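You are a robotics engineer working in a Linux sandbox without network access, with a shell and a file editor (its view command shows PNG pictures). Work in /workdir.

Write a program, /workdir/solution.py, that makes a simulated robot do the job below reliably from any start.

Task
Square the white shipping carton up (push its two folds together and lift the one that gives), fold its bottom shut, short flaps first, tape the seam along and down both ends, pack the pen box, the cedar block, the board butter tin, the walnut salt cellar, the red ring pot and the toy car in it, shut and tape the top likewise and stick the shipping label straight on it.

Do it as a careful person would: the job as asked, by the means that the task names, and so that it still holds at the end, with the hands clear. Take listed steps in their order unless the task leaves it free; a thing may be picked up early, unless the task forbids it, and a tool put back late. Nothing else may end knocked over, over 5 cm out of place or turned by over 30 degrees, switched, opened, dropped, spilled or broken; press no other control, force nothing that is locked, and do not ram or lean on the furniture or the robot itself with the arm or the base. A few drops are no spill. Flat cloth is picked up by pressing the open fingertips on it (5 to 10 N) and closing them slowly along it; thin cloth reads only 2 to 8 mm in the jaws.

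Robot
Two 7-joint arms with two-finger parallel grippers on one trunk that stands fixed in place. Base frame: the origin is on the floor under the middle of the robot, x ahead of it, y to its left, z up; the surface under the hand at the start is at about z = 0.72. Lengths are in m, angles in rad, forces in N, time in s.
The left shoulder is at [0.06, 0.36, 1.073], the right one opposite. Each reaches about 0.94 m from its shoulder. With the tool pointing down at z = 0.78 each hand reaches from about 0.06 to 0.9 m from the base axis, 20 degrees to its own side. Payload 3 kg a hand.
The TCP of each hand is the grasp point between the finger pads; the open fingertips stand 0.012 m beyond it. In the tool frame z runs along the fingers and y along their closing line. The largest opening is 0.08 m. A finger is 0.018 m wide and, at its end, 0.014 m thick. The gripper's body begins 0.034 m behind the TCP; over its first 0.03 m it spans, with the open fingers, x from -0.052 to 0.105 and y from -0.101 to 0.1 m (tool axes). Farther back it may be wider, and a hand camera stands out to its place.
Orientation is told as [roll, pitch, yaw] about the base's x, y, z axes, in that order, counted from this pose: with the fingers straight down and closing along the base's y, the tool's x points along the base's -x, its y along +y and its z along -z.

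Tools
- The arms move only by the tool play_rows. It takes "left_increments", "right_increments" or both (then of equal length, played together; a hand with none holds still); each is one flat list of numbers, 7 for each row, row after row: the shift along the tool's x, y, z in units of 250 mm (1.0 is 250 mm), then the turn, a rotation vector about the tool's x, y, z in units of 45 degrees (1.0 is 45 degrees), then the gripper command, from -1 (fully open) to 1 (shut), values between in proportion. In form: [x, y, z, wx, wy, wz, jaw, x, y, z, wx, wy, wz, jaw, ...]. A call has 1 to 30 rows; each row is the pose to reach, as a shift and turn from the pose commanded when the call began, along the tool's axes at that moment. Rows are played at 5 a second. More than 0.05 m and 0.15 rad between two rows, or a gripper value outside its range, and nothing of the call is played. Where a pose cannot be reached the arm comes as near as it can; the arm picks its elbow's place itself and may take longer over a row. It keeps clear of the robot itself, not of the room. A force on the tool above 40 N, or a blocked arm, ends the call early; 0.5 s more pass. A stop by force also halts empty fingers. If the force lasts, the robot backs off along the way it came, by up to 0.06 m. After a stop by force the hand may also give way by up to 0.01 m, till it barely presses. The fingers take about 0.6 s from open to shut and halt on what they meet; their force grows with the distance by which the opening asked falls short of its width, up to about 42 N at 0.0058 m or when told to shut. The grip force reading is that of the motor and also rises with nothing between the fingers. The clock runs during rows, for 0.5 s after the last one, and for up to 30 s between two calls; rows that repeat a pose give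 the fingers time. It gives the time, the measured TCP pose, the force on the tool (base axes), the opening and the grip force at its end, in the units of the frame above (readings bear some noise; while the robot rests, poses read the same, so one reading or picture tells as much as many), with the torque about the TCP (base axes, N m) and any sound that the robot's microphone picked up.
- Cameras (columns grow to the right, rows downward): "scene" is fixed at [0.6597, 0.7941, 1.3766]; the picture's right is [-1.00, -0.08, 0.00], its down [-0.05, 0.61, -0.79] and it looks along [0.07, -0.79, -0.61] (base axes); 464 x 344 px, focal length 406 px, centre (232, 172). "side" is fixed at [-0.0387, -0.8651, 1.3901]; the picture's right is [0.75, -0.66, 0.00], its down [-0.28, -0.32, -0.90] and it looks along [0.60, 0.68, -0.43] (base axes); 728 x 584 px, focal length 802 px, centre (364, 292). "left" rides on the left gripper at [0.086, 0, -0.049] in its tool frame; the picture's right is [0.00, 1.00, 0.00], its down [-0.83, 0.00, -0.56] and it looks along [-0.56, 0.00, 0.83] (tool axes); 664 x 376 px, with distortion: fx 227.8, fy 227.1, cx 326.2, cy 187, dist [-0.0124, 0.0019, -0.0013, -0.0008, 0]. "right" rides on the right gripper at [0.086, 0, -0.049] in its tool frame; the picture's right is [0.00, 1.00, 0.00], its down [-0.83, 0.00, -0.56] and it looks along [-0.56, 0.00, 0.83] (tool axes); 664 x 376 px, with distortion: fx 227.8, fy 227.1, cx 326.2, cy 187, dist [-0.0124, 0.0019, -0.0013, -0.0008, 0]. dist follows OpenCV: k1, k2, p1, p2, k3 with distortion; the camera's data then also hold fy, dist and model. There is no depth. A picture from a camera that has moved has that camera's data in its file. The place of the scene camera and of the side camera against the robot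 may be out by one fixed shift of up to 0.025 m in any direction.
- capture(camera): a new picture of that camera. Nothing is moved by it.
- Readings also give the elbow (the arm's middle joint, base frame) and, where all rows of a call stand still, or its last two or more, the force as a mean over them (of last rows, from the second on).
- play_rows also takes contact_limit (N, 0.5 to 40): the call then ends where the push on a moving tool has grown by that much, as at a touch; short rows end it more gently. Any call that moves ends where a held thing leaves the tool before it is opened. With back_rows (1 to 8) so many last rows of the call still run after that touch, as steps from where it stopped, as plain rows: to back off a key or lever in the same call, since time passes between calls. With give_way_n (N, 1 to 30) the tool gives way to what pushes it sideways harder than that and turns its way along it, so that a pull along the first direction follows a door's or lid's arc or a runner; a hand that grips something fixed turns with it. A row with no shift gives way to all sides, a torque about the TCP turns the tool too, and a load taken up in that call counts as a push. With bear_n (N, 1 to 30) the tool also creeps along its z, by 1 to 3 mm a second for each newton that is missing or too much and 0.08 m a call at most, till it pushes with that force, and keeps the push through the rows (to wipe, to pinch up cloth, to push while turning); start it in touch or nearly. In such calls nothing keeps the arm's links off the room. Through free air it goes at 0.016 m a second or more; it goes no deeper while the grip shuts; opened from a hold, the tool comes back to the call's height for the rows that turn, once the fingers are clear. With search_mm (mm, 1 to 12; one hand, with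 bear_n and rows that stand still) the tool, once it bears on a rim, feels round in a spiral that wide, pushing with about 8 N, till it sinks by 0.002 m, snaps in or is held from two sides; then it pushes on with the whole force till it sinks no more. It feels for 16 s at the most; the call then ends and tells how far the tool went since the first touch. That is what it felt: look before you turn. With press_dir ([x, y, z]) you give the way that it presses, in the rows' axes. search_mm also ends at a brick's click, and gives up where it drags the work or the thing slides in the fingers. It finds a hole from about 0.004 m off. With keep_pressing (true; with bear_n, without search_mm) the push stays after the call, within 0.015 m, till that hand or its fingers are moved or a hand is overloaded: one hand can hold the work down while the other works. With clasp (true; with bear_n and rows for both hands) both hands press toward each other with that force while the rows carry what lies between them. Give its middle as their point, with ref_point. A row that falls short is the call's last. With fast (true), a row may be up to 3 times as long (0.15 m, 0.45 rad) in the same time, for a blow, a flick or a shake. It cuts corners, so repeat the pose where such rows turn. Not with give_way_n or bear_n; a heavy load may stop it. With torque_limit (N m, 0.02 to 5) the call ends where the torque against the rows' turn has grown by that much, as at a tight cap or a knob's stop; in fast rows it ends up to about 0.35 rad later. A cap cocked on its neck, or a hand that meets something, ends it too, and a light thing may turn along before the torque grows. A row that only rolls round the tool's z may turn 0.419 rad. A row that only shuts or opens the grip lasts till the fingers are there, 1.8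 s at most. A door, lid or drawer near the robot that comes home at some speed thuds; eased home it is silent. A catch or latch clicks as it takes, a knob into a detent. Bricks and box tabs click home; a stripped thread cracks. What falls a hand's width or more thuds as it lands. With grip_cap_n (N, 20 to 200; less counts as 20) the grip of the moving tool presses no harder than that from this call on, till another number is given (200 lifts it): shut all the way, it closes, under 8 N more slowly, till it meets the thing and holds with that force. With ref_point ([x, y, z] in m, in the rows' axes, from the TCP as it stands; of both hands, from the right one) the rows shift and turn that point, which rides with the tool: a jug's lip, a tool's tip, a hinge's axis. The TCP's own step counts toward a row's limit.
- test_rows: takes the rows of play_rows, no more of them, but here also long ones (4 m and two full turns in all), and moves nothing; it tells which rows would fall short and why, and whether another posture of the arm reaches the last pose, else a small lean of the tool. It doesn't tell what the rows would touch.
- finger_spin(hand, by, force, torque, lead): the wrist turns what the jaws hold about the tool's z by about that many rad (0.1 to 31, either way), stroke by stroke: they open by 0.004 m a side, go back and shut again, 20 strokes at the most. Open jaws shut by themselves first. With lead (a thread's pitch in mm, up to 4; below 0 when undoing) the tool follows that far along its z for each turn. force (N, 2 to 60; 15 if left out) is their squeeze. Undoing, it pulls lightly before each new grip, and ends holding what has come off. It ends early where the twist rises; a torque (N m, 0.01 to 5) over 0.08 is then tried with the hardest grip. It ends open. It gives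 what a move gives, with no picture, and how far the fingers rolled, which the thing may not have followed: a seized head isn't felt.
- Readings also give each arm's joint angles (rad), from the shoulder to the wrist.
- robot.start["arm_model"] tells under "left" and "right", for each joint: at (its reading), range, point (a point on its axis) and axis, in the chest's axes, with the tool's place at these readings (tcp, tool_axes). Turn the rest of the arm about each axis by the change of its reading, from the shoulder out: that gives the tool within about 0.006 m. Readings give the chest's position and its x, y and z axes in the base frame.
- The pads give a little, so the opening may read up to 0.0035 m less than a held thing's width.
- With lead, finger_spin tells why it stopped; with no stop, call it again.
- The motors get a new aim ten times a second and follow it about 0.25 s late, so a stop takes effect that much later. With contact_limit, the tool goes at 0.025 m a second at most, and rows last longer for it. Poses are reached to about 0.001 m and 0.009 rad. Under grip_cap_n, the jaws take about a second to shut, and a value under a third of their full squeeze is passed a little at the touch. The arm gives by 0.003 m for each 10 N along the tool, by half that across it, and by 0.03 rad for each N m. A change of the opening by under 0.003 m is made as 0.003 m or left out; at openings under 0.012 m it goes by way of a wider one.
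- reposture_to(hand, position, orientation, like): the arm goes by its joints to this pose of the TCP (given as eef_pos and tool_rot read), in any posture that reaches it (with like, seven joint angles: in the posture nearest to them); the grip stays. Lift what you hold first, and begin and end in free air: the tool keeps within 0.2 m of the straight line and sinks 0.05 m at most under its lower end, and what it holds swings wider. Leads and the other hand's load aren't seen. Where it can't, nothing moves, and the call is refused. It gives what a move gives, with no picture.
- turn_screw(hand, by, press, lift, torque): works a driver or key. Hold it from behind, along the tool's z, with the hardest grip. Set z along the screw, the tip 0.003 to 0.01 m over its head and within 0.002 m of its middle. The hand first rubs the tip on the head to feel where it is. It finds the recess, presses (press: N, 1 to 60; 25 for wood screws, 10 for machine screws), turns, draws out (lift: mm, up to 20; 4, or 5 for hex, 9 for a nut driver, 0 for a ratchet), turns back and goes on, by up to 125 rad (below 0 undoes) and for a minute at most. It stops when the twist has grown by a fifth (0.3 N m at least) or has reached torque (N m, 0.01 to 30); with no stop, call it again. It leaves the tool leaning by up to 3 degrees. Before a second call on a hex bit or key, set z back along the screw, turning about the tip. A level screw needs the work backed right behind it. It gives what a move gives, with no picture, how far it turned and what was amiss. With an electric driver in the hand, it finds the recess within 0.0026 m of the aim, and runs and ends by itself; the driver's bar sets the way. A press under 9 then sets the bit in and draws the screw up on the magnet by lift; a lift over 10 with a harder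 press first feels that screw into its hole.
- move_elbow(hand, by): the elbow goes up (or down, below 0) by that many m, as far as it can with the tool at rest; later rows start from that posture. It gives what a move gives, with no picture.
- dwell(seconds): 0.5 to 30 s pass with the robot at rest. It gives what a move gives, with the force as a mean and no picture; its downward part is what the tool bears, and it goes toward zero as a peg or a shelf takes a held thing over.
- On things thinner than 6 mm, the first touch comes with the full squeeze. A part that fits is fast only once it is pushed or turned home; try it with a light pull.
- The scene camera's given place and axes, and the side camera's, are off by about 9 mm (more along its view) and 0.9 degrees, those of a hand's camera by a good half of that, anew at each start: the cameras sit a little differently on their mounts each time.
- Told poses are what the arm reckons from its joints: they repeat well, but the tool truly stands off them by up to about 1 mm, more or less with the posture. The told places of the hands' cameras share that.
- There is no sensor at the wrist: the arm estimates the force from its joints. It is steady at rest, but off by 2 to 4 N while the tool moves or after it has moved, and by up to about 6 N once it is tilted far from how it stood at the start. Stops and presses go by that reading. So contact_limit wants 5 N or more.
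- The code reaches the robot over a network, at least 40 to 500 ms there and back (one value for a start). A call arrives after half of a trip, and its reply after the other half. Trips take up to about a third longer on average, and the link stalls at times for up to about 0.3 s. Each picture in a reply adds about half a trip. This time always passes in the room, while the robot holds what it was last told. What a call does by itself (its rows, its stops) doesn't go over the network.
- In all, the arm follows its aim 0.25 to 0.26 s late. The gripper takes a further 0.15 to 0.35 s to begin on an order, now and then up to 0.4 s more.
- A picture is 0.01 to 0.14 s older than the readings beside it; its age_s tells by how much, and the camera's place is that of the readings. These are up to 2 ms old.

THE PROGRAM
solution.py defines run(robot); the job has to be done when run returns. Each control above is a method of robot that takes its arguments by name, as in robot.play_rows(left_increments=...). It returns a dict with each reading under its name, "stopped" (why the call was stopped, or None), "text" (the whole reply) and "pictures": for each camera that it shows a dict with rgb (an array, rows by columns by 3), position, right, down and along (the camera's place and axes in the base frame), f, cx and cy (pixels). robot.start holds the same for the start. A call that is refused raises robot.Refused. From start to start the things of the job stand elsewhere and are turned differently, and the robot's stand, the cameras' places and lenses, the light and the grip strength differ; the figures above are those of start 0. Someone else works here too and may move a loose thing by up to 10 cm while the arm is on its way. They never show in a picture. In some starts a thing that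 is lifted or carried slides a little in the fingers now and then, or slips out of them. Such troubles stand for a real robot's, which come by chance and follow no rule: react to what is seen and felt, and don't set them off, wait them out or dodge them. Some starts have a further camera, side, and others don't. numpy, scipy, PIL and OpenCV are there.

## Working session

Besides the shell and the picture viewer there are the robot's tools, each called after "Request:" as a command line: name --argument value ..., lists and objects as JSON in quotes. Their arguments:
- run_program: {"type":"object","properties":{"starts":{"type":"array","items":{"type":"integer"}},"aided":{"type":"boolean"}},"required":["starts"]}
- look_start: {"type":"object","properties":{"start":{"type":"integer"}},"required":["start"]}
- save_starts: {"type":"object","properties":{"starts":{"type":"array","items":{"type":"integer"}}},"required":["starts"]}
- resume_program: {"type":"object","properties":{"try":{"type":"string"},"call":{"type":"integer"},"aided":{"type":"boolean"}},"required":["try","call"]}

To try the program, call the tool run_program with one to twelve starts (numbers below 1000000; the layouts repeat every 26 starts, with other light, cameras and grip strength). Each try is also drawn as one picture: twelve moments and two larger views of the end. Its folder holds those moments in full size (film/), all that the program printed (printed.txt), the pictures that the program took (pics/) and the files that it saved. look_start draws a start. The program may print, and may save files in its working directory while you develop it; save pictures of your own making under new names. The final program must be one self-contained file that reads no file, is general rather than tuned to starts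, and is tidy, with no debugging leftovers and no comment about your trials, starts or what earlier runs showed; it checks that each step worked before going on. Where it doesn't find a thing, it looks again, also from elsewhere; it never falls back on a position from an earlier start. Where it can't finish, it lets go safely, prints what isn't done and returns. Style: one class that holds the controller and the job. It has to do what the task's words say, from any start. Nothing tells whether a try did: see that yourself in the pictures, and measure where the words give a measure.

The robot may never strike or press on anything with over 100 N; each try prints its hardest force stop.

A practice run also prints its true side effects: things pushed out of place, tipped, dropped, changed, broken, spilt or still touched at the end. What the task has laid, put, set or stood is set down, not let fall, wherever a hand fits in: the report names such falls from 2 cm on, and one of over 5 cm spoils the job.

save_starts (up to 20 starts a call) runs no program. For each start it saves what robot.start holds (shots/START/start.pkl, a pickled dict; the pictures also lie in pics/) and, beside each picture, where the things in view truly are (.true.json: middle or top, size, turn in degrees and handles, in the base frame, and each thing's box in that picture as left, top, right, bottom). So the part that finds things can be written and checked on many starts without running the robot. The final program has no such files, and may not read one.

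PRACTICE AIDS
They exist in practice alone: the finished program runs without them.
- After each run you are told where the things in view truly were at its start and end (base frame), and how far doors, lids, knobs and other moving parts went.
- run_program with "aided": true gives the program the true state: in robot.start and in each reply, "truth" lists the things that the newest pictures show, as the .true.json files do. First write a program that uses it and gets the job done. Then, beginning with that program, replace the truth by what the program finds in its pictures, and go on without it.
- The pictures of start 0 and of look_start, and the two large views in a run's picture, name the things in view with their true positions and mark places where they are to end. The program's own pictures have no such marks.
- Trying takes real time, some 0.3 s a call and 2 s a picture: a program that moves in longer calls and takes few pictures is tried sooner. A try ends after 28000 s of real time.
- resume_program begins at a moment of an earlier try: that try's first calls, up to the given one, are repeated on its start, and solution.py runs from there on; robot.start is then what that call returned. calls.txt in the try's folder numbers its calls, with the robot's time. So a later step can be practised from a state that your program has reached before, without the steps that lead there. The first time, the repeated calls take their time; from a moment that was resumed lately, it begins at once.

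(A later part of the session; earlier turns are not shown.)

Request:
run_program --starts '[26,27,28,29,30,31,32,33,34,36,37,38]' --aided true

```text
start 26: the program ran to its end; ended at 1391 s after 658 calls; force stops 0; side effects: none; picture: runs/069_start26/film.png
truly, at the start (base frame, m): white shipping carton middle [0.688, -0.039, 0.722], turned -82.0 degrees; pen box middle [0.887, 0.225, 0.747], turned -89.0 degrees; white shipping carton inside top [0.644, -0.045, 0.808], turned -82.0 degrees; cedar block middle [0.72, 0.181, 0.746], turned -93.0 degrees; board butter tin middle [0.805, 0.273, 0.748], turned -90.0 degrees; walnut salt cellar middle [0.805, 0.179, 0.753], turned -90.0 degrees; red ring pot middle [0.72, 0.275, 0.752], turned -90.0 degrees; toy car middle [0.645, 0.225, 0.752], turned -86.0 degrees; shipping label middle [0.928, -0.304, 0.795], turned -91.0 degrees; white shipping carton back bottom flap middle [0.619, -0.22, 0.732], turned to 0.0 degrees (shut 90.0, open 0.0); white shipping carton back wall middle [0.712, -0.207, 0.732], turned to 178.0 degrees (shut 90.0, open 0.0); white shipping carton right bottom flap middle [0.628, -0.255, 0.725], turned to -0.0 degrees (shut 90.0, open 0.0); white shipping carton right wall middle [0.717, -0.242, 0.725], turned to 2.0 degrees (shut 90.0, open 0.0); white shipping carton back top flap middle [0.805, -0.194, 0.732], turned to 0.0 degrees (shut 90.0, open 0.0); white shipping carton right top flap middle [0.806, -0.229, 0.725], turned to -0.0 degrees (shut 90.0, open 0.0); white shipping carton front bottom flap middle [0.595, -0.052, 0.722], turned to 0.0 degrees (shut 90.0, open 0.0)
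truly, at the end (base frame, m): white shipping carton middle [0.677, -0.086, 0.772], turned -175.0 degrees; pen box middle [0.598, -0.01, 0.739], turned -64.0 degrees; white shipping carton inside top [0.67, 0.0, 0.728], turned -175.0 degrees; cedar block middle [0.761, 0.046, 0.738], turned -76.0 degrees; board butter tin middle [0.715, 0.034, 0.74], turned -92.0 degrees; walnut salt cellar middle [0.758, -0.025, 0.746], turned -90.0 degrees; red ring pot middle [0.685, -0.028, 0.741], turned -85.0 degrees; toy car middle [0.643, 0.025, 0.743], turned -84.0 degrees; shipping label middle [0.66, 0.042, 0.825], turned -85.0 degrees; white shipping carton back top flap middle [0.669, 0.044, 0.823], turned to 90.1 degrees (shut 90.0, open 0.0); white shipping carton back wall middle [0.665, 0.087, 0.772], turned to 89.4 degrees (shut 90.0, open 0.0); white shipping carton right top flap middle [0.593, -0.006, 0.819], turned to 89.9 degrees (shut 90.0, open 0.0); white shipping carton right wall middle [0.55, -0.009, 0.772], turned to 90.6 degrees (shut 90.0, open 0.0); red tape gun middle [0.765, -0.465, 0.749], turned 5.0 degrees; order board middle [0.765, 0.225, 0.727], turned -90.0 degrees; white shipping carton front top flap middle [0.674, -0.043, 0.823], turned to 90.1 degrees (shut 90.0, open 0.0)
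truly, parts that move: white shipping carton back bottom flap turns from 90 (shut) to 0 (open) degrees: 0 at the start, -0.6 to 90.3 on the way, 90 at the end; white shipping carton back wall turns from 90 (shut) to 0 (open) degrees: 178 at the start, 45 to 178 on the way, 89.4 at the end; white shipping carton right bottom flap turns from 90 (shut) to 0 (open) degrees: -0 at the start, -0 to 123 on the way, 89.7 at the end; white shipping carton right wall turns from 90 (shut) to 0 (open) degrees: 2 at the start, 2 to 135 on the way, 90.6 at the end; white shipping carton back top flap turns from 90 (shut) to 0 (open) degrees: 0 at the start, 0 to 90.3 on the way, 90.1 at the end; white shipping carton right top flap turns from 90 (shut) to 0 (open) degrees: -0 at the start, -0 to 123.1 on the way, 89.9 at the end; white shipping carton front bottom flap turns from 90 (shut) to 0 (open) degrees: 0 at the start, -2.2 to 90.3 on the way, 90 at the end; white shipping carton left wall turns from 90 (shut) to 0 (open) degrees: 2 at the start, 2 to 91.4 on the way, 90.6 at the end
-- 8 tape the bottom: 2 tries, call 272
The job is done.
== end call=658 t=1391 real=1612

start 27: the program ran to its end; ended at 1434 s after 634 calls; force stops 0; side effects: none; picture: runs/069_start27/film.png
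truly, at the start (base frame, m): white shipping carton middle [0.728, -0.021, 0.722], turned -104.0 degrees; pen box middle [0.925, 0.225, 0.747], turned -89.0 degrees; white shipping carton inside top [0.685, -0.01, 0.808], turned -104.0 degrees; cedar block middle [0.758, 0.182, 0.746], turned -93.0 degrees; board butter tin middle [0.843, 0.273, 0.748], turned -90.0 degrees; walnut salt cellar middle [0.843, 0.179, 0.753], turned -90.0 degrees; red ring pot middle [0.758, 0.276, 0.752], turned -90.0 degrees; toy car middle [0.683, 0.227, 0.752], turned -86.0 degrees; shipping label middle [0.926, -0.286, 0.795], turned -102.0 degrees; white shipping carton back bottom flap middle [0.596, -0.162, 0.732], turned to 0.0 degrees (shut 90.0, open 0.0); white shipping carton right bottom flap middle [0.591, -0.197, 0.725], turned to -0.0 degrees (shut 90.0, open 0.0); white shipping carton back wall middle [0.687, -0.185, 0.732], turned to 178.0 degrees (shut 90.0, open 0.0); white shipping carton front bottom flap middle [0.637, 0.002, 0.722], turned to 0.0 degrees (shut 90.0, open 0.0); white shipping carton left bottom flap middle [0.65, 0.036, 0.729], turned to 0.0 degrees (shut 90.0, open 0.0); white shipping carton back top flap middle [0.778, -0.208, 0.732], turned to 0.0 degrees (shut 90.0, open 0.0); white shipping carton left wall middle [0.737, 0.013, 0.729], turned to 2.0 degrees (shut 90.0, open 0.0)
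truly, at the end (base frame, m): white shipping carton middle [0.677, -0.086, 0.772], turned -175.0 degrees; pen box middle [0.583, -0.01, 0.739], turned -75.0 degrees; white shipping carton inside top [0.669, 0.0, 0.728], turned -175.0 degrees; cedar block middle [0.765, 0.044, 0.738], turned -85.0 degrees; board butter tin middle [0.718, 0.032, 0.74], turned -95.0 degrees; walnut salt cellar middle [0.756, -0.024, 0.746], turned -130.0 degrees; red ring pot middle [0.682, -0.029, 0.741], turned -86.0 degrees; toy car middle [0.639, 0.028, 0.743], turned -85.0 degrees; shipping label middle [0.66, 0.042, 0.825], turned -85.0 degrees; white shipping carton back top flap middle [0.665, 0.044, 0.823], turned to 90.1 degrees (shut 90.0, open 0.0); white shipping carton back wall middle [0.661, 0.087, 0.772], turned to 90.1 degrees (shut 90.0, open 0.0); white shipping carton right top flap middle [0.591, -0.006, 0.819], turned to 89.9 degrees (shut 90.0, open 0.0); white shipping carton right wall middle [0.548, -0.01, 0.772], turned to 89.9 degrees (shut 90.0, open 0.0); red tape gun middle [0.763, -0.481, 0.749], turned -7.0 degrees; white shipping carton front top flap middle [0.673, -0.043, 0.823], turned to 90.1 degrees (shut 90.0, open 0.0); white shipping carton left top flap middle [0.747, 0.007, 0.819], turned to 89.9 degrees (shut 90.0, open 0.0)
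truly, parts that move: white shipping carton back bottom flap turns from 90 (shut) to 0 (open) degrees: 0 at the start, -0.2 to 90.3 on the way, 90 at the end; white shipping carton right bottom flap turns from 90 (shut) to 0 (open) degrees: -0 at the start, -0 to 124.2 on the way, 89.7 at the end; white shipping carton back wall turns from 90 (shut) to 0 (open) degrees: 178 at the start, 45.2 to 178 on the way, 90.1 at the end; white shipping carton front bottom flap turns from 90 (shut) to 0 (open) degrees: 0 at the start, -1.8 to 90.3 on the way, 90 at the end; white shipping carton left bottom flap turns from 90 (shut) to 0 (open) degrees: 0 at the start, 0 to 123.4 on the way, 89.7 at the end; white shipping carton back top flap turns from 90 (shut) to 0 (open) degrees: 0 at the start, 0 to 90.3 on the way, 90.1 at the end; white shipping carton left wall turns from 90 (shut) to 0 (open) degrees: 2 at the start, 2 to 91.2 on the way, 89.9 at the end; white shipping carton right wall turns from 90 (shut) to 0 (open) degrees: 2 at the start, 2 to 134.8 on the way, 89.9 at the end
While trying to pack the walnut salt cellar: the walnut salt cellar is not where it was seen
-- 14 pack the walnut salt cellar: 2 tries, call 406
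The job is done.
== end call=634 t=1434 real=1551

start 28: the program ran to its end; ended at 1155 s after 573 calls; force stops 0; side effects: none; picture: runs/069_start28/film.png
truly, at the start (base frame, m): white shipping carton middle [0.719, -0.033, 0.722], turned -90.0 degrees; pen box middle [0.887, 0.225, 0.747], turned -89.0 degrees; white shipping carton inside top [0.674, -0.033, 0.808], turned -90.0 degrees; cedar block middle [0.72, 0.181, 0.746], turned -93.0 degrees; board butter tin middle [0.805, 0.273, 0.748], turned -90.0 degrees; walnut salt cellar middle [0.805, 0.179, 0.753], turned -90.0 degrees; red ring pot middle [0.72, 0.275, 0.752], turned -90.0 degrees; toy car middle [0.645, 0.225, 0.752], turned -86.0 degrees; shipping label middle [0.941, -0.307, 0.795], turned -88.0 degrees; white shipping carton back bottom flap middle [0.625, -0.203, 0.732], turned to 0.0 degrees (shut 90.0, open 0.0); white shipping carton right bottom flap middle [0.629, -0.238, 0.725], turned to -0.0 degrees (shut 90.0, open 0.0); white shipping carton back wall middle [0.719, -0.202, 0.732], turned to 178.0 degrees (shut 90.0, open 0.0); white shipping carton right wall middle [0.719, -0.238, 0.725], turned to 2.0 degrees (shut 90.0, open 0.0); white shipping carton front bottom flap middle [0.625, -0.033, 0.722], turned to 0.0 degrees (shut 90.0, open 0.0); white shipping carton left bottom flap middle [0.629, 0.002, 0.729], turned to 0.0 degrees (shut 90.0, open 0.0); white shipping carton left wall middle [0.719, 0.003, 0.729], turned to 2.0 degrees (shut 90.0, open 0.0)
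truly, at the end (base frame, m): white shipping carton middle [0.676, -0.087, 0.772], turned -175.0 degrees; pen box middle [0.583, -0.011, 0.739], turned -73.0 degrees; white shipping carton inside top [0.668, 0.0, 0.728], turned -175.0 degrees; cedar block middle [0.763, 0.043, 0.738], turned -85.0 degrees; board butter tin middle [0.709, 0.033, 0.74], turned -88.0 degrees; walnut salt cellar middle [0.758, -0.026, 0.746], turned -94.0 degrees; red ring pot middle [0.683, -0.028, 0.741], turned -86.0 degrees; toy car middle [0.639, 0.024, 0.743], turned -85.0 degrees; shipping label middle [0.659, 0.04, 0.825], turned -85.0 degrees; white shipping carton back top flap middle [0.664, 0.043, 0.823], turned to 90.2 degrees (shut 90.0, open 0.0); white shipping carton back wall middle [0.66, 0.086, 0.772], turned to 90.1 degrees (shut 90.0, open 0.0); white shipping carton right top flap middle [0.59, -0.007, 0.819], turned to 89.9 degrees (shut 90.0, open 0.0); white shipping carton right wall middle [0.547, -0.011, 0.772], turned to 89.9 degrees (shut 90.0, open 0.0); order board middle [0.765, 0.225, 0.727], turned -90.0 degrees; white shipping carton left top flap middle [0.746, 0.007, 0.819], turned to 89.9 degrees (shut 90.0, open 0.0); white shipping carton front top flap middle [0.672, -0.044, 0.823], turned to 90.2 degrees (shut 90.0, open 0.0)
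truly, parts that move: white shipping carton back bottom flap turns from 90 (shut) to 0 (open) degrees: 0 at the start, -0.7 to 90.3 on the way, 90 at the end; white shipping carton right bottom flap turns from 90 (shut) to 0 (open) degrees: -0 at the start, -0 to 123.7 on the way, 89.7 at the end; white shipping carton back wall turns from 90 (shut) to 0 (open) degrees: 178 at the start, 45.1 to 178 on the way, 90.1 at the end; white shipping carton right wall turns from 90 (shut) to 0 (open) degrees: 2 at the start, 2 to 134.9 on the way, 89.9 at the end; white shipping carton front bottom flap turns from 90 (shut) to 0 (open) degrees: 0 at the start, -0.1 to 90.3 on the way, 90 at the end; white shipping carton left bottom flap turns from 90 (shut) to 0 (open) degrees: 0 at the start, -0.1 to 124 on the way, 89.7 at the end; white shipping carton left wall turns from 90 (shut) to 0 (open) degrees: 2 at the start, 2 to 90.7 on the way, 89.9 at the end; white shipping carton right top flap turns from 90 (shut) to 0 (open) degrees: -0 at the start, -0 to 121.9 on the way, 89.9 at the end
The job is done.
== end call=573 t=1155 real=1347

start 29: the program ran to its end; ended at 1257 s after 618 calls; force stops 0; side effects: none; picture: runs/069_start29/film.png
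truly, at the start (base frame, m): white shipping carton middle [0.686, -0.066, 0.722], turned -79.0 degrees; pen box middle [0.908, 0.206, 0.747], turned -97.0 degrees; white shipping carton inside top [0.642, -0.074, 0.808], turned -79.0 degrees; cedar block middle [0.736, 0.185, 0.746], turned -101.0 degrees; board butter tin middle [0.833, 0.265, 0.748], turned -98.0 degrees; walnut salt cellar middle [0.82, 0.172, 0.753], turned -98.0 degrees; red ring pot middle [0.749, 0.278, 0.752], turned -98.0 degrees; toy car middle [0.668, 0.239, 0.752], turned -94.0 degrees; shipping label middle [0.952, -0.303, 0.795], turned -85.0 degrees; white shipping carton front bottom flap middle [0.594, -0.083, 0.722], turned to 0.0 degrees (shut 90.0, open 0.0); white shipping carton left bottom flap middle [0.591, -0.048, 0.729], turned to 0.0 degrees (shut 90.0, open 0.0); white shipping carton back bottom flap middle [0.625, -0.25, 0.732], turned to 0.0 degrees (shut 90.0, open 0.0); white shipping carton left wall middle [0.68, -0.031, 0.729], turned to 2.0 degrees (shut 90.0, open 0.0); white shipping carton right bottom flap middle [0.635, -0.284, 0.725], turned to -0.0 degrees (shut 90.0, open 0.0); white shipping carton back wall middle [0.717, -0.233, 0.732], turned to 178.0 degrees (shut 90.0, open 0.0); white shipping carton right wall middle [0.724, -0.267, 0.725], turned to 2.0 degrees (shut 90.0, open 0.0)
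truly, at the end (base frame, m): white shipping carton middle [0.676, -0.086, 0.772], turned -175.0 degrees; pen box middle [0.592, -0.014, 0.739], turned -66.0 degrees; white shipping carton inside top [0.668, 0.0, 0.728], turned -175.0 degrees; cedar block middle [0.764, 0.042, 0.738], turned -85.0 degrees; board butter tin middle [0.716, 0.03, 0.74], turned -99.0 degrees; walnut salt cellar middle [0.759, -0.023, 0.746], turned -95.0 degrees; red ring pot middle [0.681, -0.029, 0.741], turned -93.0 degrees; toy car middle [0.642, 0.019, 0.743], turned -82.0 degrees; shipping label middle [0.657, 0.041, 0.825], turned -84.0 degrees; white shipping carton back top flap middle [0.664, 0.044, 0.823], turned to 90.2 degrees (shut 90.0, open 0.0); white shipping carton back wall middle [0.66, 0.087, 0.772], turned to 90.2 degrees (shut 90.0, open 0.0); white shipping carton right top flap middle [0.59, -0.006, 0.819], turned to 89.9 degrees (shut 90.0, open 0.0); white shipping carton right wall middle [0.547, -0.01, 0.772], turned to 89.8 degrees (shut 90.0, open 0.0); red tape gun middle [0.763, -0.464, 0.749], turned 6.0 degrees; white shipping carton left top flap middle [0.747, 0.007, 0.819], turned to 89.9 degrees (shut 90.0, open 0.0); white shipping carton front top flap middle [0.672, -0.043, 0.823], turned to 90.1 degrees (shut 90.0, open 0.0)
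truly, parts that move: white shipping carton front bottom flap turns from 90 (shut) to 0 (open) degrees: 0 at the start, -1 to 90.3 on the way, 90 at the end; white shipping carton left bottom flap turns from 90 (shut) to 0 (open) degrees: 0 at the start, 0 to 121.8 on the way, 89.7 at the end; white shipping carton back bottom flap turns from 90 (shut) to 0 (open) degrees: 0 at the start, -0.2 to 90.3 on the way, 90 at the end; white shipping carton left wall turns from 90 (shut) to 0 (open) degrees: 2 at the start, 2 to 90.9 on the way, 89.8 at the end; white shipping carton right bottom flap turns from 90 (shut) to 0 (open) degrees: -0 at the start, -0 to 124.1 on the way, 89.7 at the end; white shipping carton back wall turns from 90 (shut) to 0 (open) degrees: 178 at the start, 45 to 178 on the way, 90.2 at the end; white shipping carton right wall turns from 90 (shut) to 0 (open) degrees: 2 at the start, 2 to 135 on the way, 89.8 at the end; white shipping carton left top flap turns from 90 (shut) to 0 (open) degrees: 0 at the start, -1.2 to 123.7 on the way, 89.9 at the end
The job is done.
== end call=618 t=1257 real=1438

start 30: the program ran to its end; ended at 1211 s after 569 calls; force stops 0; side effects: none; picture: runs/069_start30/film.png
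truly, at the start (base frame, m): white shipping carton middle [0.721, -0.053, 0.722], turned -92.0 degrees; pen box middle [0.887, 0.225, 0.747], turned -89.0 degrees; white shipping carton inside top [0.677, -0.051, 0.808], turned -92.0 degrees; cedar block middle [0.72, 0.181, 0.746], turned -93.0 degrees; board butter tin middle [0.805, 0.273, 0.748], turned -90.0 degrees; walnut salt cellar middle [0.805, 0.179, 0.753], turned -90.0 degrees; red ring pot middle [0.72, 0.275, 0.752], turned -90.0 degrees; toy car middle [0.645, 0.225, 0.752], turned -86.0 degrees; shipping label middle [0.951, -0.301, 0.795], turned -86.0 degrees; white shipping carton back bottom flap middle [0.621, -0.218, 0.732], turned to 0.0 degrees (shut 90.0, open 0.0); white shipping carton right bottom flap middle [0.623, -0.254, 0.725], turned to -0.0 degrees (shut 90.0, open 0.0); white shipping carton front bottom flap middle [0.628, -0.049, 0.722], turned to 0.0 degrees (shut 90.0, open 0.0); white shipping carton back wall middle [0.714, -0.222, 0.732], turned to 178.0 degrees (shut 90.0, open 0.0); white shipping carton left bottom flap middle [0.633, -0.014, 0.729], turned to 0.0 degrees (shut 90.0, open 0.0); white shipping carton right wall middle [0.713, -0.258, 0.725], turned to 2.0 degrees (shut 90.0, open 0.0); white shipping carton left wall middle [0.723, -0.018, 0.729], turned to 2.0 degrees (shut 90.0, open 0.0)
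truly, at the end (base frame, m): white shipping carton middle [0.677, -0.086, 0.772], turned -176.0 degrees; pen box middle [0.588, -0.013, 0.739], turned -72.0 degrees; white shipping carton inside top [0.67, 0.0, 0.728], turned -176.0 degrees; cedar block middle [0.766, 0.04, 0.738], turned -86.0 degrees; board butter tin middle [0.711, 0.029, 0.74], turned -91.0 degrees; walnut salt cellar middle [0.759, -0.025, 0.746], turned -92.0 degrees; red ring pot middle [0.683, -0.029, 0.741], turned -85.0 degrees; toy car middle [0.642, 0.021, 0.743], turned -86.0 degrees; shipping label middle [0.663, 0.042, 0.825], turned -86.0 degrees; white shipping carton back top flap middle [0.667, 0.044, 0.823], turned to 90.1 degrees (shut 90.0, open 0.0); white shipping carton back wall middle [0.664, 0.087, 0.772], turned to 90.2 degrees (shut 90.0, open 0.0); white shipping carton right top flap middle [0.592, -0.006, 0.819], turned to 89.9 degrees (shut 90.0, open 0.0); white shipping carton right wall middle [0.549, -0.009, 0.772], turned to 89.8 degrees (shut 90.0, open 0.0); order board middle [0.765, 0.225, 0.727], turned -90.0 degrees; white shipping carton front top flap middle [0.674, -0.043, 0.823], turned to 90.1 degrees (shut 90.0, open 0.0); white shipping carton left top flap middle [0.749, 0.006, 0.819], turned to 89.9 degrees (shut 90.0, open 0.0)
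truly, parts that move: white shipping carton back bottom flap turns from 90 (shut) to 0 (open) degrees: 0 at the start, -0.6 to 90.3 on the way, 90 at the end; white shipping carton right bottom flap turns from 90 (shut) to 0 (open) degrees: -0 at the start, -0 to 124.8 on the way, 89.7 at the end; white shipping carton front bottom flap turns from 90 (shut) to 0 (open) degrees: 0 at the start, -0.1 to 90.3 on the way, 90 at the end; white shipping carton back wall turns from 90 (shut) to 0 (open) degrees: 178 at the start, 45.1 to 178 on the way, 90.2 at the end; white shipping carton left bottom flap turns from 90 (shut) to 0 (open) degrees: 0 at the start, -0.4 to 123.5 on the way, 89.7 at the end; white shipping carton right wall turns from 90 (shut) to 0 (open) degrees: 2 at the start, 2 to 134.9 on the way, 89.8 at the end; white shipping carton left wall turns from 90 (shut) to 0 (open) degrees: 2 at the start, 2 to 90.8 on the way, 89.8 at the end; white shipping carton right top flap turns from 90 (shut) to 0 (open) degrees: -0 at the start, -0 to 121.8 on the way, 89.9 at the end
The job is done.
== end call=569 t=1210 real=1378

start 31: the program ran to its end; ended at 1202 s after 623 calls; force stops 0; side effects: none; picture: runs/069_start31/film.png
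truly, at the start (base frame, m): white shipping carton middle [0.683, -0.055, 0.722], turned -77.0 degrees; pen box middle [0.929, 0.218, 0.747], turned -93.0 degrees; white shipping carton inside top [0.639, -0.066, 0.808], turned -77.0 degrees; cedar block middle [0.759, 0.184, 0.746], turned -97.0 degrees; board butter tin middle [0.85, 0.271, 0.748], turned -94.0 degrees; walnut salt cellar middle [0.844, 0.177, 0.753], turned -94.0 degrees; red ring pot middle [0.765, 0.278, 0.752], turned -94.0 degrees; toy car middle [0.687, 0.233, 0.752], turned -90.0 degrees; shipping label middle [0.933, -0.254, 0.795], turned -111.0 degrees; white shipping carton front bottom flap middle [0.591, -0.077, 0.722], turned to 0.0 degrees (shut 90.0, open 0.0); white shipping carton left bottom flap middle [0.587, -0.042, 0.729], turned to 0.0 degrees (shut 90.0, open 0.0); white shipping carton back bottom flap middle [0.63, -0.242, 0.732], turned to 0.0 degrees (shut 90.0, open 0.0); white shipping carton right bottom flap middle [0.641, -0.275, 0.725], turned to -0.0 degrees (shut 90.0, open 0.0); white shipping carton left wall middle [0.675, -0.021, 0.729], turned to 2.0 degrees (shut 90.0, open 0.0); white shipping carton back wall middle [0.721, -0.221, 0.732], turned to 178.0 degrees (shut 90.0, open 0.0); white shipping carton right wall middle [0.729, -0.255, 0.725], turned to 2.0 degrees (shut 90.0, open 0.0)
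truly, at the end (base frame, m): white shipping carton middle [0.676, -0.085, 0.772], turned -174.0 degrees; pen box middle [0.593, -0.014, 0.739], turned -64.0 degrees; white shipping carton inside top [0.667, 0.001, 0.728], turned -174.0 degrees; cedar block middle [0.762, 0.048, 0.738], turned -84.0 degrees; board butter tin middle [0.71, 0.034, 0.74], turned -98.0 degrees; walnut salt cellar middle [0.758, -0.02, 0.746], turned -93.0 degrees; red ring pot middle [0.681, -0.027, 0.741], turned -88.0 degrees; toy car middle [0.638, 0.029, 0.743], turned -84.0 degrees; shipping label middle [0.655, 0.042, 0.825], turned -83.0 degrees; white shipping carton back top flap middle [0.662, 0.045, 0.823], turned to 90.2 degrees (shut 90.0, open 0.0); white shipping carton back wall middle [0.658, 0.088, 0.772], turned to 90.2 degrees (shut 90.0, open 0.0); white shipping carton right top flap middle [0.589, -0.007, 0.819], turned to 89.9 degrees (shut 90.0, open 0.0); white shipping carton right wall middle [0.546, -0.011, 0.772], turned to 89.8 degrees (shut 90.0, open 0.0); white shipping carton left top flap middle [0.745, 0.01, 0.819], turned to 89.9 degrees (shut 90.0, open 0.0); red tape gun middle [0.784, -0.459, 0.749], turned 7.0 degrees; white shipping carton front top flap middle [0.672, -0.042, 0.823], turned to 90.2 degrees (shut 90.0, open 0.0)
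truly, parts that move: white shipping carton front bottom flap turns from 90 (shut) to 0 (open) degrees: 0 at the start, -1.4 to 90.3 on the way, 90 at the end; white shipping carton left bottom flap turns from 90 (shut) to 0 (open) degrees: 0 at the start, -0.3 to 123.2 on the way, 89.7 at the end; white shipping carton back bottom flap turns from 90 (shut) to 0 (open) degrees: 0 at the start, -0.7 to 90.3 on the way, 90 at the end; white shipping carton right bottom flap turns from 90 (shut) to 0 (open) degrees: -0 at the start, -0 to 123.4 on the way, 89.7 at the end; white shipping carton left wall turns from 90 (shut) to 0 (open) degrees: 2 at the start, 2 to 91.2 on the way, 89.8 at the end; white shipping carton back wall turns from 90 (shut) to 0 (open) degrees: 178 at the start, 45.3 to 178 on the way, 90.2 at the end; white shipping carton right wall turns from 90 (shut) to 0 (open) degrees: 2 at the start, 2 to 134.7 on the way, 89.8 at the end; white shipping carton left top flap turns from 90 (shut) to 0 (open) degrees: 0 at the start, -1.5 to 122.1 on the way, 89.9 at the end
The job is done.
== end call=623 t=1202 real=1381

start 32: the program ran to its end; ended at 1231 s after 572 calls; force stops 0; side effects: none; picture: runs/069_start32/film.png
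truly, at the start (base frame, m): white shipping carton middle [0.724, -0.068, 0.722], turned -90.0 degrees; pen box middle [0.86, 0.211, 0.747], turned -94.0 degrees; white shipping carton inside top [0.679, -0.068, 0.808], turned -90.0 degrees; cedar block middle [0.69, 0.183, 0.746], turned -98.0 degrees; board butter tin middle [0.783, 0.266, 0.748], turned -95.0 degrees; walnut salt cellar middle [0.774, 0.173, 0.753], turned -95.0 degrees; red ring pot middle [0.699, 0.276, 0.752], turned -95.0 degrees; toy car middle [0.619, 0.234, 0.752], turned -91.0 degrees; shipping label middle [0.927, -0.315, 0.795], turned -89.0 degrees; white shipping carton back bottom flap middle [0.629, -0.238, 0.732], turned to 0.0 degrees (shut 90.0, open 0.0); white shipping carton right bottom flap middle [0.633, -0.273, 0.725], turned to -0.0 degrees (shut 90.0, open 0.0); white shipping carton back wall middle [0.723, -0.238, 0.732], turned to 178.0 degrees (shut 90.0, open 0.0); white shipping carton front bottom flap middle [0.63, -0.068, 0.722], turned to 0.0 degrees (shut 90.0, open 0.0); white shipping carton right wall middle [0.723, -0.273, 0.725], turned to 2.0 degrees (shut 90.0, open 0.0); white shipping carton left bottom flap middle [0.634, -0.033, 0.729], turned to 0.0 degrees (shut 90.0, open 0.0); order board middle [0.739, 0.222, 0.727], turned -95.0 degrees
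truly, at the end (base frame, m): white shipping carton middle [0.675, -0.087, 0.772], turned -175.0 degrees; pen box middle [0.568, -0.012, 0.739], turned -85.0 degrees; white shipping carton inside top [0.668, 0.0, 0.728], turned -175.0 degrees; cedar block middle [0.764, 0.039, 0.738], turned -85.0 degrees; board butter tin middle [0.717, 0.027, 0.74], turned -100.0 degrees; walnut salt cellar middle [0.755, -0.026, 0.746], turned -94.0 degrees; red ring pot middle [0.68, -0.031, 0.741], turned -90.0 degrees; toy car middle [0.641, 0.024, 0.743], turned -85.0 degrees; shipping label middle [0.657, 0.041, 0.825], turned -85.0 degrees; white shipping carton back top flap middle [0.664, 0.043, 0.823], turned to 90.2 degrees (shut 90.0, open 0.0); white shipping carton back wall middle [0.66, 0.086, 0.772], turned to 90.2 degrees (shut 90.0, open 0.0); white shipping carton right top flap middle [0.589, -0.007, 0.819], turned to 89.9 degrees (shut 90.0, open 0.0); order board middle [0.739, 0.222, 0.727], turned -95.0 degrees; white shipping carton right wall middle [0.546, -0.011, 0.772], turned to 89.8 degrees (shut 90.0, open 0.0); white shipping carton front top flap middle [0.672, -0.044, 0.823], turned to 90.2 degrees (shut 90.0, open 0.0); white shipping carton left top flap middle [0.746, 0.007, 0.819], turned to 89.9 degrees (shut 90.0, open 0.0)
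truly, parts that move: white shipping carton back bottom flap turns from 90 (shut) to 0 (open) degrees: 0 at the start, -0.5 to 90.3 on the way, 90 at the end; white shipping carton right bottom flap turns from 90 (shut) to 0 (open) degrees: -0 at the start, -0 to 123.8 on the way, 89.7 at the end; white shipping carton back wall turns from 90 (shut) to 0 (open) degrees: 178 at the start, 45 to 178 on the way, 90.2 at the end; white shipping carton front bottom flap turns from 90 (shut) to 0 (open) degrees: 0 at the start, -0.3 to 90.3 on the way, 90 at the end; white shipping carton right wall turns from 90 (shut) to 0 (open) degrees: 2 at the start, 2 to 135 on the way, 89.8 at the end; white shipping carton left bottom flap turns from 90 (shut) to 0 (open) degrees: 0 at the start, -0.2 to 121.3 on the way, 89.7 at the end; white shipping carton left wall turns from 90 (shut) to 0 (open) degrees: 2 at the start, 2 to 90.2 on the way, 89.8 at the end; white shipping carton right top flap turns from 90 (shut) to 0 (open) degrees: -0 at the start, -0 to 121.3 on the way, 89.9 at the end
The job is done.
== end call=572 t=1230 real=1419

start 33: the program ran to its end; ended at 1054 s after 593 calls; force stops 0; side effects: none; picture: runs/069_start33/film.png
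truly, at the start (base frame, m): white shipping carton middle [0.69, -0.063, 0.722], turned -90.0 degrees; pen box middle [0.887, 0.225, 0.747], turned -89.0 degrees; white shipping carton inside top [0.645, -0.063, 0.808], turned -90.0 degrees; cedar block middle [0.72, 0.181, 0.746], turned -93.0 degrees; board butter tin middle [0.805, 0.273, 0.748], turned -90.0 degrees; walnut salt cellar middle [0.805, 0.179, 0.753], turned -90.0 degrees; red ring pot middle [0.72, 0.275, 0.752], turned -90.0 degrees; toy car middle [0.645, 0.225, 0.752], turned -86.0 degrees; shipping label middle [0.949, -0.261, 0.795], turned -87.0 degrees; white shipping carton back bottom flap middle [0.595, -0.232, 0.732], turned to 0.0 degrees (shut 90.0, open 0.0); white shipping carton front bottom flap middle [0.596, -0.062, 0.722], turned to 0.0 degrees (shut 90.0, open 0.0); white shipping carton back wall middle [0.689, -0.233, 0.732], turned to 178.0 degrees (shut 90.0, open 0.0); white shipping carton left bottom flap middle [0.6, -0.027, 0.729], turned to 0.0 degrees (shut 90.0, open 0.0); order board middle [0.765, 0.225, 0.727], turned -90.0 degrees; white shipping carton left wall middle [0.69, -0.028, 0.729], turned to 2.0 degrees (shut 90.0, open 0.0); white shipping carton back top flap middle [0.783, -0.233, 0.732], turned to 0.0 degrees (shut 90.0, open 0.0)
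truly, at the end (base frame, m): white shipping carton middle [0.643, -0.162, 0.772], turned 168.0 degrees; pen box middle [0.578, -0.064, 0.739], turned -90.0 degrees; white shipping carton inside top [0.662, -0.078, 0.728], turned 168.0 degrees; cedar block middle [0.766, -0.065, 0.738], turned -102.0 degrees; board butter tin middle [0.709, -0.06, 0.74], turned -98.0 degrees; walnut salt cellar middle [0.737, -0.124, 0.746], turned -93.0 degrees; red ring pot middle [0.663, -0.112, 0.741], turned -103.0 degrees; toy car middle [0.641, -0.044, 0.743], turned -102.0 degrees; shipping label middle [0.949, -0.261, 0.795], turned -87.0 degrees; red tape gun middle [0.63, -0.537, 0.747], turned 65.0 degrees; white shipping carton front top flap middle [0.65, -0.129, 0.849], turned to 52.6 degrees (shut 90.0, open 0.0); white shipping carton back top flap middle [0.673, -0.026, 0.849], turned to 52.6 degrees (shut 90.0, open 0.0); order board middle [0.765, 0.225, 0.727], turned -90.0 degrees; white shipping carton right top flap middle [0.585, -0.061, 0.821], turned to 87.5 degrees (shut 90.0, open 0.0); white shipping carton back wall middle [0.68, 0.007, 0.772], turned to 90.1 degrees (shut 90.0, open 0.0); white shipping carton right wall middle [0.543, -0.051, 0.772], turned to 89.9 degrees (shut 90.0, open 0.0)
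truly, parts that move: white shipping carton back bottom flap turns from 90 (shut) to 0 (open) degrees: 0 at the start, -0.2 to 90.3 on the way, 90 at the end; white shipping carton front bottom flap turns from 90 (shut) to 0 (open) degrees: 0 at the start, -0.9 to 90.3 on the way, 90 at the end; white shipping carton back wall turns from 90 (shut) to 0 (open) degrees: 178 at the start, 45.2 to 178 on the way, 90.1 at the end; white shipping carton left bottom flap turns from 90 (shut) to 0 (open) degrees: 0 at the start, -0.2 to 122.8 on the way, 89.7 at the end; white shipping carton left wall turns from 90 (shut) to 0 (open) degrees: 2 at the start, 2 to 89.9 on the way, 89.9 at the end; white shipping carton back top flap turns from 90 (shut) to 0 (open) degrees: 0 at the start, 0 to 90.3 on the way, 52.6 at the end; white shipping carton left top flap turns from 90 (shut) to 0 (open) degrees: 0 at the start, -1.5 to 122.5 on the way, 87.5 at the end; white shipping carton right bottom flap turns from 90 (shut) to 0 (open) degrees: -0 at the start, -0 to 124.2 on the way, 89.7 at the end
While trying to tape the bottom: stopped in row 4 (right hand): the held thing left the tool; the commanded pose is now the measured one
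-- 8 tape the bottom: 2 tries, call 226
HEARD 488 tape the top thud
While trying to tape the top: stopped in row 8 (right hand): the held thing left the tool; the commanded pose is now the measured one
While trying to tape the top: the tape gun cannot be found
While trying to tape the top: the tape gun cannot be found
While trying to tape the top: the tape gun cannot be found
While trying to tape the top: the tape gun cannot be found
-- 22 tape the top: 5 tries, call 588
Not done: tape the top; put the tape gun back after the top; set the box right for the label; stick the label on; wipe the label down.
== end call=593 t=1054 real=1193

start 34: the program ran to its end; ended at 1187 s after 619 calls; force stops 0; side effects: none; picture: runs/069_start34/film.png
truly, at the start (base frame, m): white shipping carton middle [0.733, -0.043, 0.722], turned -88.0 degrees; pen box middle [0.923, 0.211, 0.747], turned -97.0 degrees; white shipping carton inside top [0.688, -0.045, 0.808], turned -88.0 degrees; cedar block middle [0.752, 0.192, 0.746], turned -101.0 degrees; board butter tin middle [0.849, 0.27, 0.748], turned -98.0 degrees; walnut salt cellar middle [0.836, 0.177, 0.753], turned -98.0 degrees; red ring pot middle [0.766, 0.285, 0.752], turned -98.0 degrees; toy car middle [0.684, 0.246, 0.752], turned -94.0 degrees; shipping label middle [0.94, -0.287, 0.795], turned -87.0 degrees; white shipping carton back bottom flap middle [0.644, -0.216, 0.732], turned to 0.0 degrees (shut 90.0, open 0.0); white shipping carton right bottom flap middle [0.649, -0.251, 0.725], turned to -0.0 degrees (shut 90.0, open 0.0); white shipping carton back wall middle [0.738, -0.213, 0.732], turned to 178.0 degrees (shut 90.0, open 0.0); white shipping carton front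 bottom flap middle [0.639, -0.046, 0.722], turned to 0.0 degrees (shut 90.0, open 0.0); white shipping carton left bottom flap middle [0.642, -0.011, 0.729], turned to 0.0 degrees (shut 90.0, open 0.0); white shipping carton right wall middle [0.739, -0.248, 0.725], turned to 2.0 degrees (shut 90.0, open 0.0); white shipping carton left wall middle [0.731, -0.008, 0.729], turned to 2.0 degrees (shut 90.0, open 0.0)
truly, at the end (base frame, m): white shipping carton middle [0.677, -0.086, 0.772], turned -176.0 degrees; pen box middle [0.588, -0.014, 0.739], turned -72.0 degrees; white shipping carton inside top [0.67, 0.0, 0.728], turned -176.0 degrees; cedar block middle [0.766, 0.039, 0.738], turned -85.0 degrees; board butter tin middle [0.72, 0.03, 0.74], turned -101.0 degrees; walnut salt cellar middle [0.758, -0.026, 0.746], turned -94.0 degrees; red ring pot middle [0.683, -0.029, 0.741], turned -94.0 degrees; toy car middle [0.642, 0.024, 0.743], turned -86.0 degrees; shipping label middle [0.661, 0.041, 0.825], turned -86.0 degrees; white shipping carton back top flap middle [0.666, 0.044, 0.823], turned to 90.1 degrees (shut 90.0, open 0.0); white shipping carton back wall middle [0.663, 0.087, 0.772], turned to 90.1 degrees (shut 90.0, open 0.0); white shipping carton right top flap middle [0.591, -0.006, 0.819], turned to 89.9 degrees (shut 90.0, open 0.0); white shipping carton right wall middle [0.548, -0.009, 0.772], turned to 89.9 degrees (shut 90.0, open 0.0); white shipping carton front top flap middle [0.673, -0.043, 0.823], turned to 90.2 degrees (shut 90.0, open 0.0); white shipping carton left top flap middle [0.748, 0.006, 0.819], turned to 89.9 degrees (shut 90.0, open 0.0); white shipping carton back bottom flap middle [0.666, 0.044, 0.722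], turned to 90.0 degrees (shut 90.0, open 0.0)
truly, parts that move: white shipping carton back bottom flap turns from 90 (shut) to 0 (open) degrees: 0 at the start, -1 to 90.3 on the way, 90 at the end; white shipping carton right bottom flap turns from 90 (shut) to 0 (open) degrees: -0 at the start, -0 to 123.3 on the way, 89.7 at the end; white shipping carton back wall turns from 90 (shut) to 0 (open) degrees: 178 at the start, 45.1 to 178 on the way, 90.1 at the end; white shipping carton front bottom flap turns from 90 (shut) to 0 (open) degrees: 0 at the start, -0.8 to 90.3 on the way, 90 at the end; white shipping carton left bottom flap turns from 90 (shut) to 0 (open) degrees: 0 at the start, -0.3 to 123.6 on the way, 89.7 at the end; white shipping carton right wall turns from 90 (shut) to 0 (open) degrees: 2 at the start, 2 to 134.9 on the way, 89.9 at the end; white shipping carton left wall turns from 90 (shut) to 0 (open) degrees: 2 at the start, 2 to 91.2 on the way, 89.9 at the end; white shipping carton right top flap turns from 90 (shut) to 0 (open) degrees: -0 at the start, -0 to 122.2 on the way, 89.9 at the end
The job is done.
== end call=619 t=1187 real=1370

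start 36: the program ran to its end; ended at 1212 s after 601 calls; force stops 0; side effects: none; picture: runs/069_start36/film.png
truly, at the start (base frame, m): white shipping carton middle [0.74, -0.035, 0.722], turned -90.0 degrees; pen box middle [0.887, 0.225, 0.747], turned -89.0 degrees; white shipping carton inside top [0.695, -0.035, 0.808], turned -90.0 degrees; cedar block middle [0.72, 0.181, 0.746], turned -93.0 degrees; board butter tin middle [0.805, 0.273, 0.748], turned -90.0 degrees; walnut salt cellar middle [0.805, 0.179, 0.753], turned -90.0 degrees; red ring pot middle [0.72, 0.275, 0.752], turned -90.0 degrees; toy car middle [0.645, 0.225, 0.752], turned -86.0 degrees; shipping label middle [0.924, -0.32, 0.795], turned -90.0 degrees; white shipping carton back bottom flap middle [0.646, -0.205, 0.732], turned to 0.0 degrees (shut 90.0, open 0.0); white shipping carton right bottom flap middle [0.65, -0.24, 0.725], turned to -0.0 degrees (shut 90.0, open 0.0); white shipping carton front bottom flap middle [0.646, -0.035, 0.722], turned to 0.0 degrees (shut 90.0, open 0.0); white shipping carton left bottom flap middle [0.65, 0.0, 0.729], turned to 0.0 degrees (shut 90.0, open 0.0); white shipping carton back wall middle [0.74, -0.205, 0.732], turned to 178.0 degrees (shut 90.0, open 0.0); white shipping carton right wall middle [0.74, -0.24, 0.725], turned to 2.0 degrees (shut 90.0, open 0.0); order board middle [0.765, 0.225, 0.727], turned -90.0 degrees
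truly, at the end (base frame, m): white shipping carton middle [0.678, -0.086, 0.772], turned -175.0 degrees; pen box middle [0.59, -0.013, 0.739], turned -70.0 degrees; white shipping carton inside top [0.67, 0.0, 0.728], turned -175.0 degrees; cedar block middle [0.766, 0.041, 0.738], turned -85.0 degrees; board butter tin middle [0.707, 0.032, 0.74], turned -87.0 degrees; walnut salt cellar middle [0.759, -0.025, 0.746], turned -90.0 degrees; red ring pot middle [0.684, -0.028, 0.741], turned -127.0 degrees; toy car middle [0.641, 0.022, 0.743], turned -85.0 degrees; shipping label middle [0.66, 0.042, 0.825], turned -85.0 degrees; white shipping carton back top flap middle [0.666, 0.044, 0.823], turned to 90.1 degrees (shut 90.0, open 0.0); white shipping carton back wall middle [0.663, 0.087, 0.772], turned to 90.2 degrees (shut 90.0, open 0.0); white shipping carton right top flap middle [0.592, -0.006, 0.819], turned to 89.9 degrees (shut 90.0, open 0.0); white shipping carton right wall middle [0.549, -0.01, 0.772], turned to 89.8 degrees (shut 90.0, open 0.0); order board middle [0.765, 0.225, 0.727], turned -90.0 degrees; red tape gun middle [0.781, -0.448, 0.749], turned 0.0 degrees; white shipping carton front top flap middle [0.674, -0.043, 0.823], turned to 90.1 degrees (shut 90.0, open 0.0)
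truly, parts that move: white shipping carton back bottom flap turns from 90 (shut) to 0 (open) degrees: 0 at the start, -0.2 to 90.3 on the way, 90 at the end; white shipping carton right bottom flap turns from 90 (shut) to 0 (open) degrees: -0 at the start, -0 to 123.8 on the way, 89.7 at the end; white shipping carton front bottom flap turns from 90 (shut) to 0 (open) degrees: 0 at the start, -2.3 to 90.2 on the way, 90 at the end; white shipping carton left bottom flap turns from 90 (shut) to 0 (open) degrees: 0 at the start, -0.2 to 121.5 on the way, 89.7 at the end; white shipping carton back wall turns from 90 (shut) to 0 (open) degrees: 178 at the start, 45.1 to 178 on the way, 90.2 at the end; white shipping carton right wall turns from 90 (shut) to 0 (open) degrees: 2 at the start, 2 to 134.9 on the way, 89.8 at the end; white shipping carton left wall turns from 90 (shut) to 0 (open) degrees: 2 at the start, 2 to 90.5 on the way, 89.8 at the end; white shipping carton left top flap turns from 90 (shut) to 0 (open) degrees: 0 at the start, -1.7 to 122.4 on the way, 89.9 at the end
While trying to pack the red ring pot: stopped in row 3 (left hand): the held thing left the tool; the commanded pose is now the measured one
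-- 15 pack the red ring pot: 2 tries, call 397
The job is done.
== end call=601 t=1211 real=1393

start 37: the program ran to its end; ended at 1312 s after 675 calls; force stops 0; side effects: none; picture: runs/069_start37/film.png
truly, at the start (base frame, m): white shipping carton middle [0.74, -0.035, 0.722], turned -90.0 degrees; pen box middle [0.887, 0.225, 0.747], turned -89.0 degrees; white shipping carton inside top [0.695, -0.035, 0.808], turned -90.0 degrees; cedar block middle [0.72, 0.181, 0.746], turned -93.0 degrees; board butter tin middle [0.805, 0.273, 0.748], turned -90.0 degrees; walnut salt cellar middle [0.805, 0.179, 0.753], turned -90.0 degrees; red ring pot middle [0.72, 0.275, 0.752], turned -90.0 degrees; toy car middle [0.645, 0.225, 0.752], turned -86.0 degrees; shipping label middle [0.924, -0.32, 0.795], turned -90.0 degrees; white shipping carton back bottom flap middle [0.646, -0.205, 0.732], turned to 0.0 degrees (shut 90.0, open 0.0); white shipping carton right bottom flap middle [0.65, -0.24, 0.725], turned to -0.0 degrees (shut 90.0, open 0.0); white shipping carton back wall middle [0.74, -0.205, 0.732], turned to 178.0 degrees (shut 90.0, open 0.0); white shipping carton right wall middle [0.74, -0.24, 0.725], turned to 2.0 degrees (shut 90.0, open 0.0); white shipping carton front bottom flap middle [0.646, -0.035, 0.722], turned to 0.0 degrees (shut 90.0, open 0.0); white shipping carton left bottom flap middle [0.65, 0.0, 0.729], turned to 0.0 degrees (shut 90.0, open 0.0); white shipping carton back top flap middle [0.834, -0.205, 0.732], turned to 0.0 degrees (shut 90.0, open 0.0)
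truly, at the end (base frame, m): white shipping carton middle [0.677, -0.086, 0.772], turned -175.0 degrees; pen box middle [0.583, -0.013, 0.739], turned -74.0 degrees; white shipping carton inside top [0.669, 0.001, 0.728], turned -175.0 degrees; cedar block middle [0.763, 0.045, 0.738], turned -82.0 degrees; board butter tin middle [0.715, 0.034, 0.74], turned -79.0 degrees; walnut salt cellar middle [0.763, -0.024, 0.746], turned -87.0 degrees; red ring pot middle [0.681, -0.028, 0.744], turned 153.0 degrees; toy car middle [0.638, 0.021, 0.743], turned -85.0 degrees; shipping label middle [0.659, 0.042, 0.825], turned -85.0 degrees; white shipping carton back top flap middle [0.665, 0.044, 0.823], turned to 90.2 degrees (shut 90.0, open 0.0); white shipping carton back wall middle [0.661, 0.087, 0.772], turned to 90.3 degrees (shut 90.0, open 0.0); white shipping carton right top flap middle [0.59, -0.006, 0.819], turned to 89.9 degrees (shut 90.0, open 0.0); white shipping carton right wall middle [0.547, -0.01, 0.772], turned to 89.7 degrees (shut 90.0, open 0.0); order board middle [0.765, 0.225, 0.727], turned -90.0 degrees; red tape gun middle [0.779, -0.448, 0.749], turned 0.0 degrees; white shipping carton front top flap middle [0.673, -0.043, 0.823], turned to 90.2 degrees (shut 90.0, open 0.0)
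truly, parts that move: white shipping carton back bottom flap turns from 90 (shut) to 0 (open) degrees: 0 at the start, -0.3 to 90.3 on the way, 90 at the end; white shipping carton right bottom flap turns from 90 (shut) to 0 (open) degrees: -0 at the start, -0 to 124 on the way, 89.7 at the end; white shipping carton back wall turns from 90 (shut) to 0 (open) degrees: 178 at the start, 45.1 to 178 on the way, 90.3 at the end; white shipping carton right wall turns from 90 (shut) to 0 (open) degrees: 2 at the start, 2 to 134.9 on the way, 89.7 at the end; white shipping carton front bottom flap turns from 90 (shut) to 0 (open) degrees: 0 at the start, -1.8 to 90.3 on the way, 90 at the end; white shipping carton left bottom flap turns from 90 (shut) to 0 (open) degrees: 0 at the start, -0.3 to 123.1 on the way, 89.7 at the end; white shipping carton back top flap turns from 90 (shut) to 0 (open) degrees: 0 at the start, 0 to 90.3 on the way, 90.2 at the end; white shipping carton left wall turns from 90 (shut) to 0 (open) degrees: 2 at the start, 2 to 91.8 on the way, 89.7 at the end
While trying to pack the red ring pot: stopped in row 2 (left hand): the held thing left the tool; the commanded pose is now the measured one
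While trying to pack the red ring pot: stopped in row 1 (left hand): the force on the tool changed by as much as was asked; the commanded pose now lies on the row's line, as far along as the tool got
While trying to pack the red ring pot: stopped in row 1 (left hand): the force on the tool changed by as much as was asked; the commanded pose now lies on the row's line, as far along as the tool got
While trying to pack the red ring pot: the red ring pot is not where it was seen
-- 15 pack the red ring pot: 5 tries, call 473
The job is done.
== end call=675 t=1312 real=1466

start 38: the program ran to its end; ended at 1128 s after 584 calls; force stops 1, the hardest at 40 N; side effects: none; picture: runs/069_start38/film.png
truly, at the start (base frame, m): white shipping carton middle [0.74, -0.035, 0.722], turned -90.0 degrees; pen box middle [0.887, 0.225, 0.747], turned -89.0 degrees; white shipping carton inside top [0.695, -0.035, 0.808], turned -90.0 degrees; cedar block middle [0.72, 0.181, 0.746], turned -93.0 degrees; board butter tin middle [0.805, 0.273, 0.748], turned -90.0 degrees; walnut salt cellar middle [0.805, 0.179, 0.753], turned -90.0 degrees; red ring pot middle [0.72, 0.275, 0.752], turned -90.0 degrees; toy car middle [0.645, 0.225, 0.752], turned -86.0 degrees; shipping label middle [0.924, -0.32, 0.795], turned -90.0 degrees; order board middle [0.765, 0.225, 0.727], turned -90.0 degrees; white shipping carton back bottom flap middle [0.646, -0.205, 0.732], turned to 0.0 degrees (shut 90.0, open 0.0); white shipping carton right bottom flap middle [0.65, -0.24, 0.725], turned to -0.0 degrees (shut 90.0, open 0.0); white shipping carton left bottom flap middle [0.65, 0.0, 0.729], turned to 0.0 degrees (shut 90.0, open 0.0); white shipping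 carton back wall middle [0.74, -0.205, 0.732], turned to 178.0 degrees (shut 90.0, open 0.0); white shipping carton left wall middle [0.74, 0.0, 0.729], turned to 2.0 degrees (shut 90.0, open 0.0); white shipping carton front bottom flap middle [0.646, -0.035, 0.722], turned to 0.0 degrees (shut 90.0, open 0.0)
truly, at the end (base frame, m): white shipping carton middle [0.677, -0.086, 0.772], turned -174.0 degrees; pen box middle [0.583, -0.015, 0.739], turned -73.0 degrees; white shipping carton inside top [0.668, 0.0, 0.728], turned -174.0 degrees; cedar block middle [0.762, 0.049, 0.738], turned -84.0 degrees; board butter tin middle [0.715, 0.035, 0.74], turned -76.0 degrees; walnut salt cellar middle [0.757, -0.021, 0.746], turned -78.0 degrees; red ring pot middle [0.682, -0.03, 0.741], turned -84.0 degrees; toy car middle [0.639, 0.022, 0.743], turned -84.0 degrees; shipping label middle [0.658, 0.04, 0.825], turned -84.0 degrees; white shipping carton back top flap middle [0.663, 0.043, 0.823], turned to 90.2 degrees (shut 90.0, open 0.0); white shipping carton back wall middle [0.659, 0.086, 0.772], turned to 90.2 degrees (shut 90.0, open 0.0); white shipping carton right top flap middle [0.59, -0.008, 0.819], turned to 89.9 degrees (shut 90.0, open 0.0); white shipping carton right wall middle [0.547, -0.012, 0.772], turned to 89.8 degrees (shut 90.0, open 0.0); order board middle [0.765, 0.225, 0.727], turned -90.0 degrees; red tape gun middle [0.781, -0.447, 0.749], turned 1.0 degrees; white shipping carton left top flap middle [0.746, 0.008, 0.819], turned to 89.9 degrees (shut 90.0, open 0.0)
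truly, parts that move: white shipping carton back bottom flap turns from 90 (shut) to 0 (open) degrees: 0 at the start, -0.2 to 90.3 on the way, 90 at the end; white shipping carton right bottom flap turns from 90 (shut) to 0 (open) degrees: -0 at the start, -0 to 122.7 on the way, 89.7 at the end; white shipping carton left bottom flap turns from 90 (shut) to 0 (open) degrees: 0 at the start, 0 to 123.8 on the way, 89.7 at the end; white shipping carton back wall turns from 90 (shut) to 0 (open) degrees: 178 at the start, 45 to 178 on the way, 90.2 at the end; white shipping carton left wall turns from 90 (shut) to 0 (open) degrees: 2 at the start, 2 to 91.7 on the way, 89.8 at the end; white shipping carton front bottom flap turns from 90 (shut) to 0 (open) degrees: 0 at the start, -1 to 90.3 on the way, 90 at the end; white shipping carton right wall turns from 90 (shut) to 0 (open) degrees: 2 at the start, 2 to 135 on the way, 89.8 at the end; white shipping carton left top flap turns from 90 (shut) to 0 (open) degrees: 0 at the start, -1.3 to 121.9 on the way, 89.9 at the end
While trying to fold the bottom's first short flap: stopped in row 5 (right hand): the force on the tool passed its limit at 40 N (the readings are from after the stop); the commanded pose is now the 
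-- 3 fold the bottom's first short flap: 2 tries, call 93
The job is done.
== end call=584 t=1128 real=1312
```

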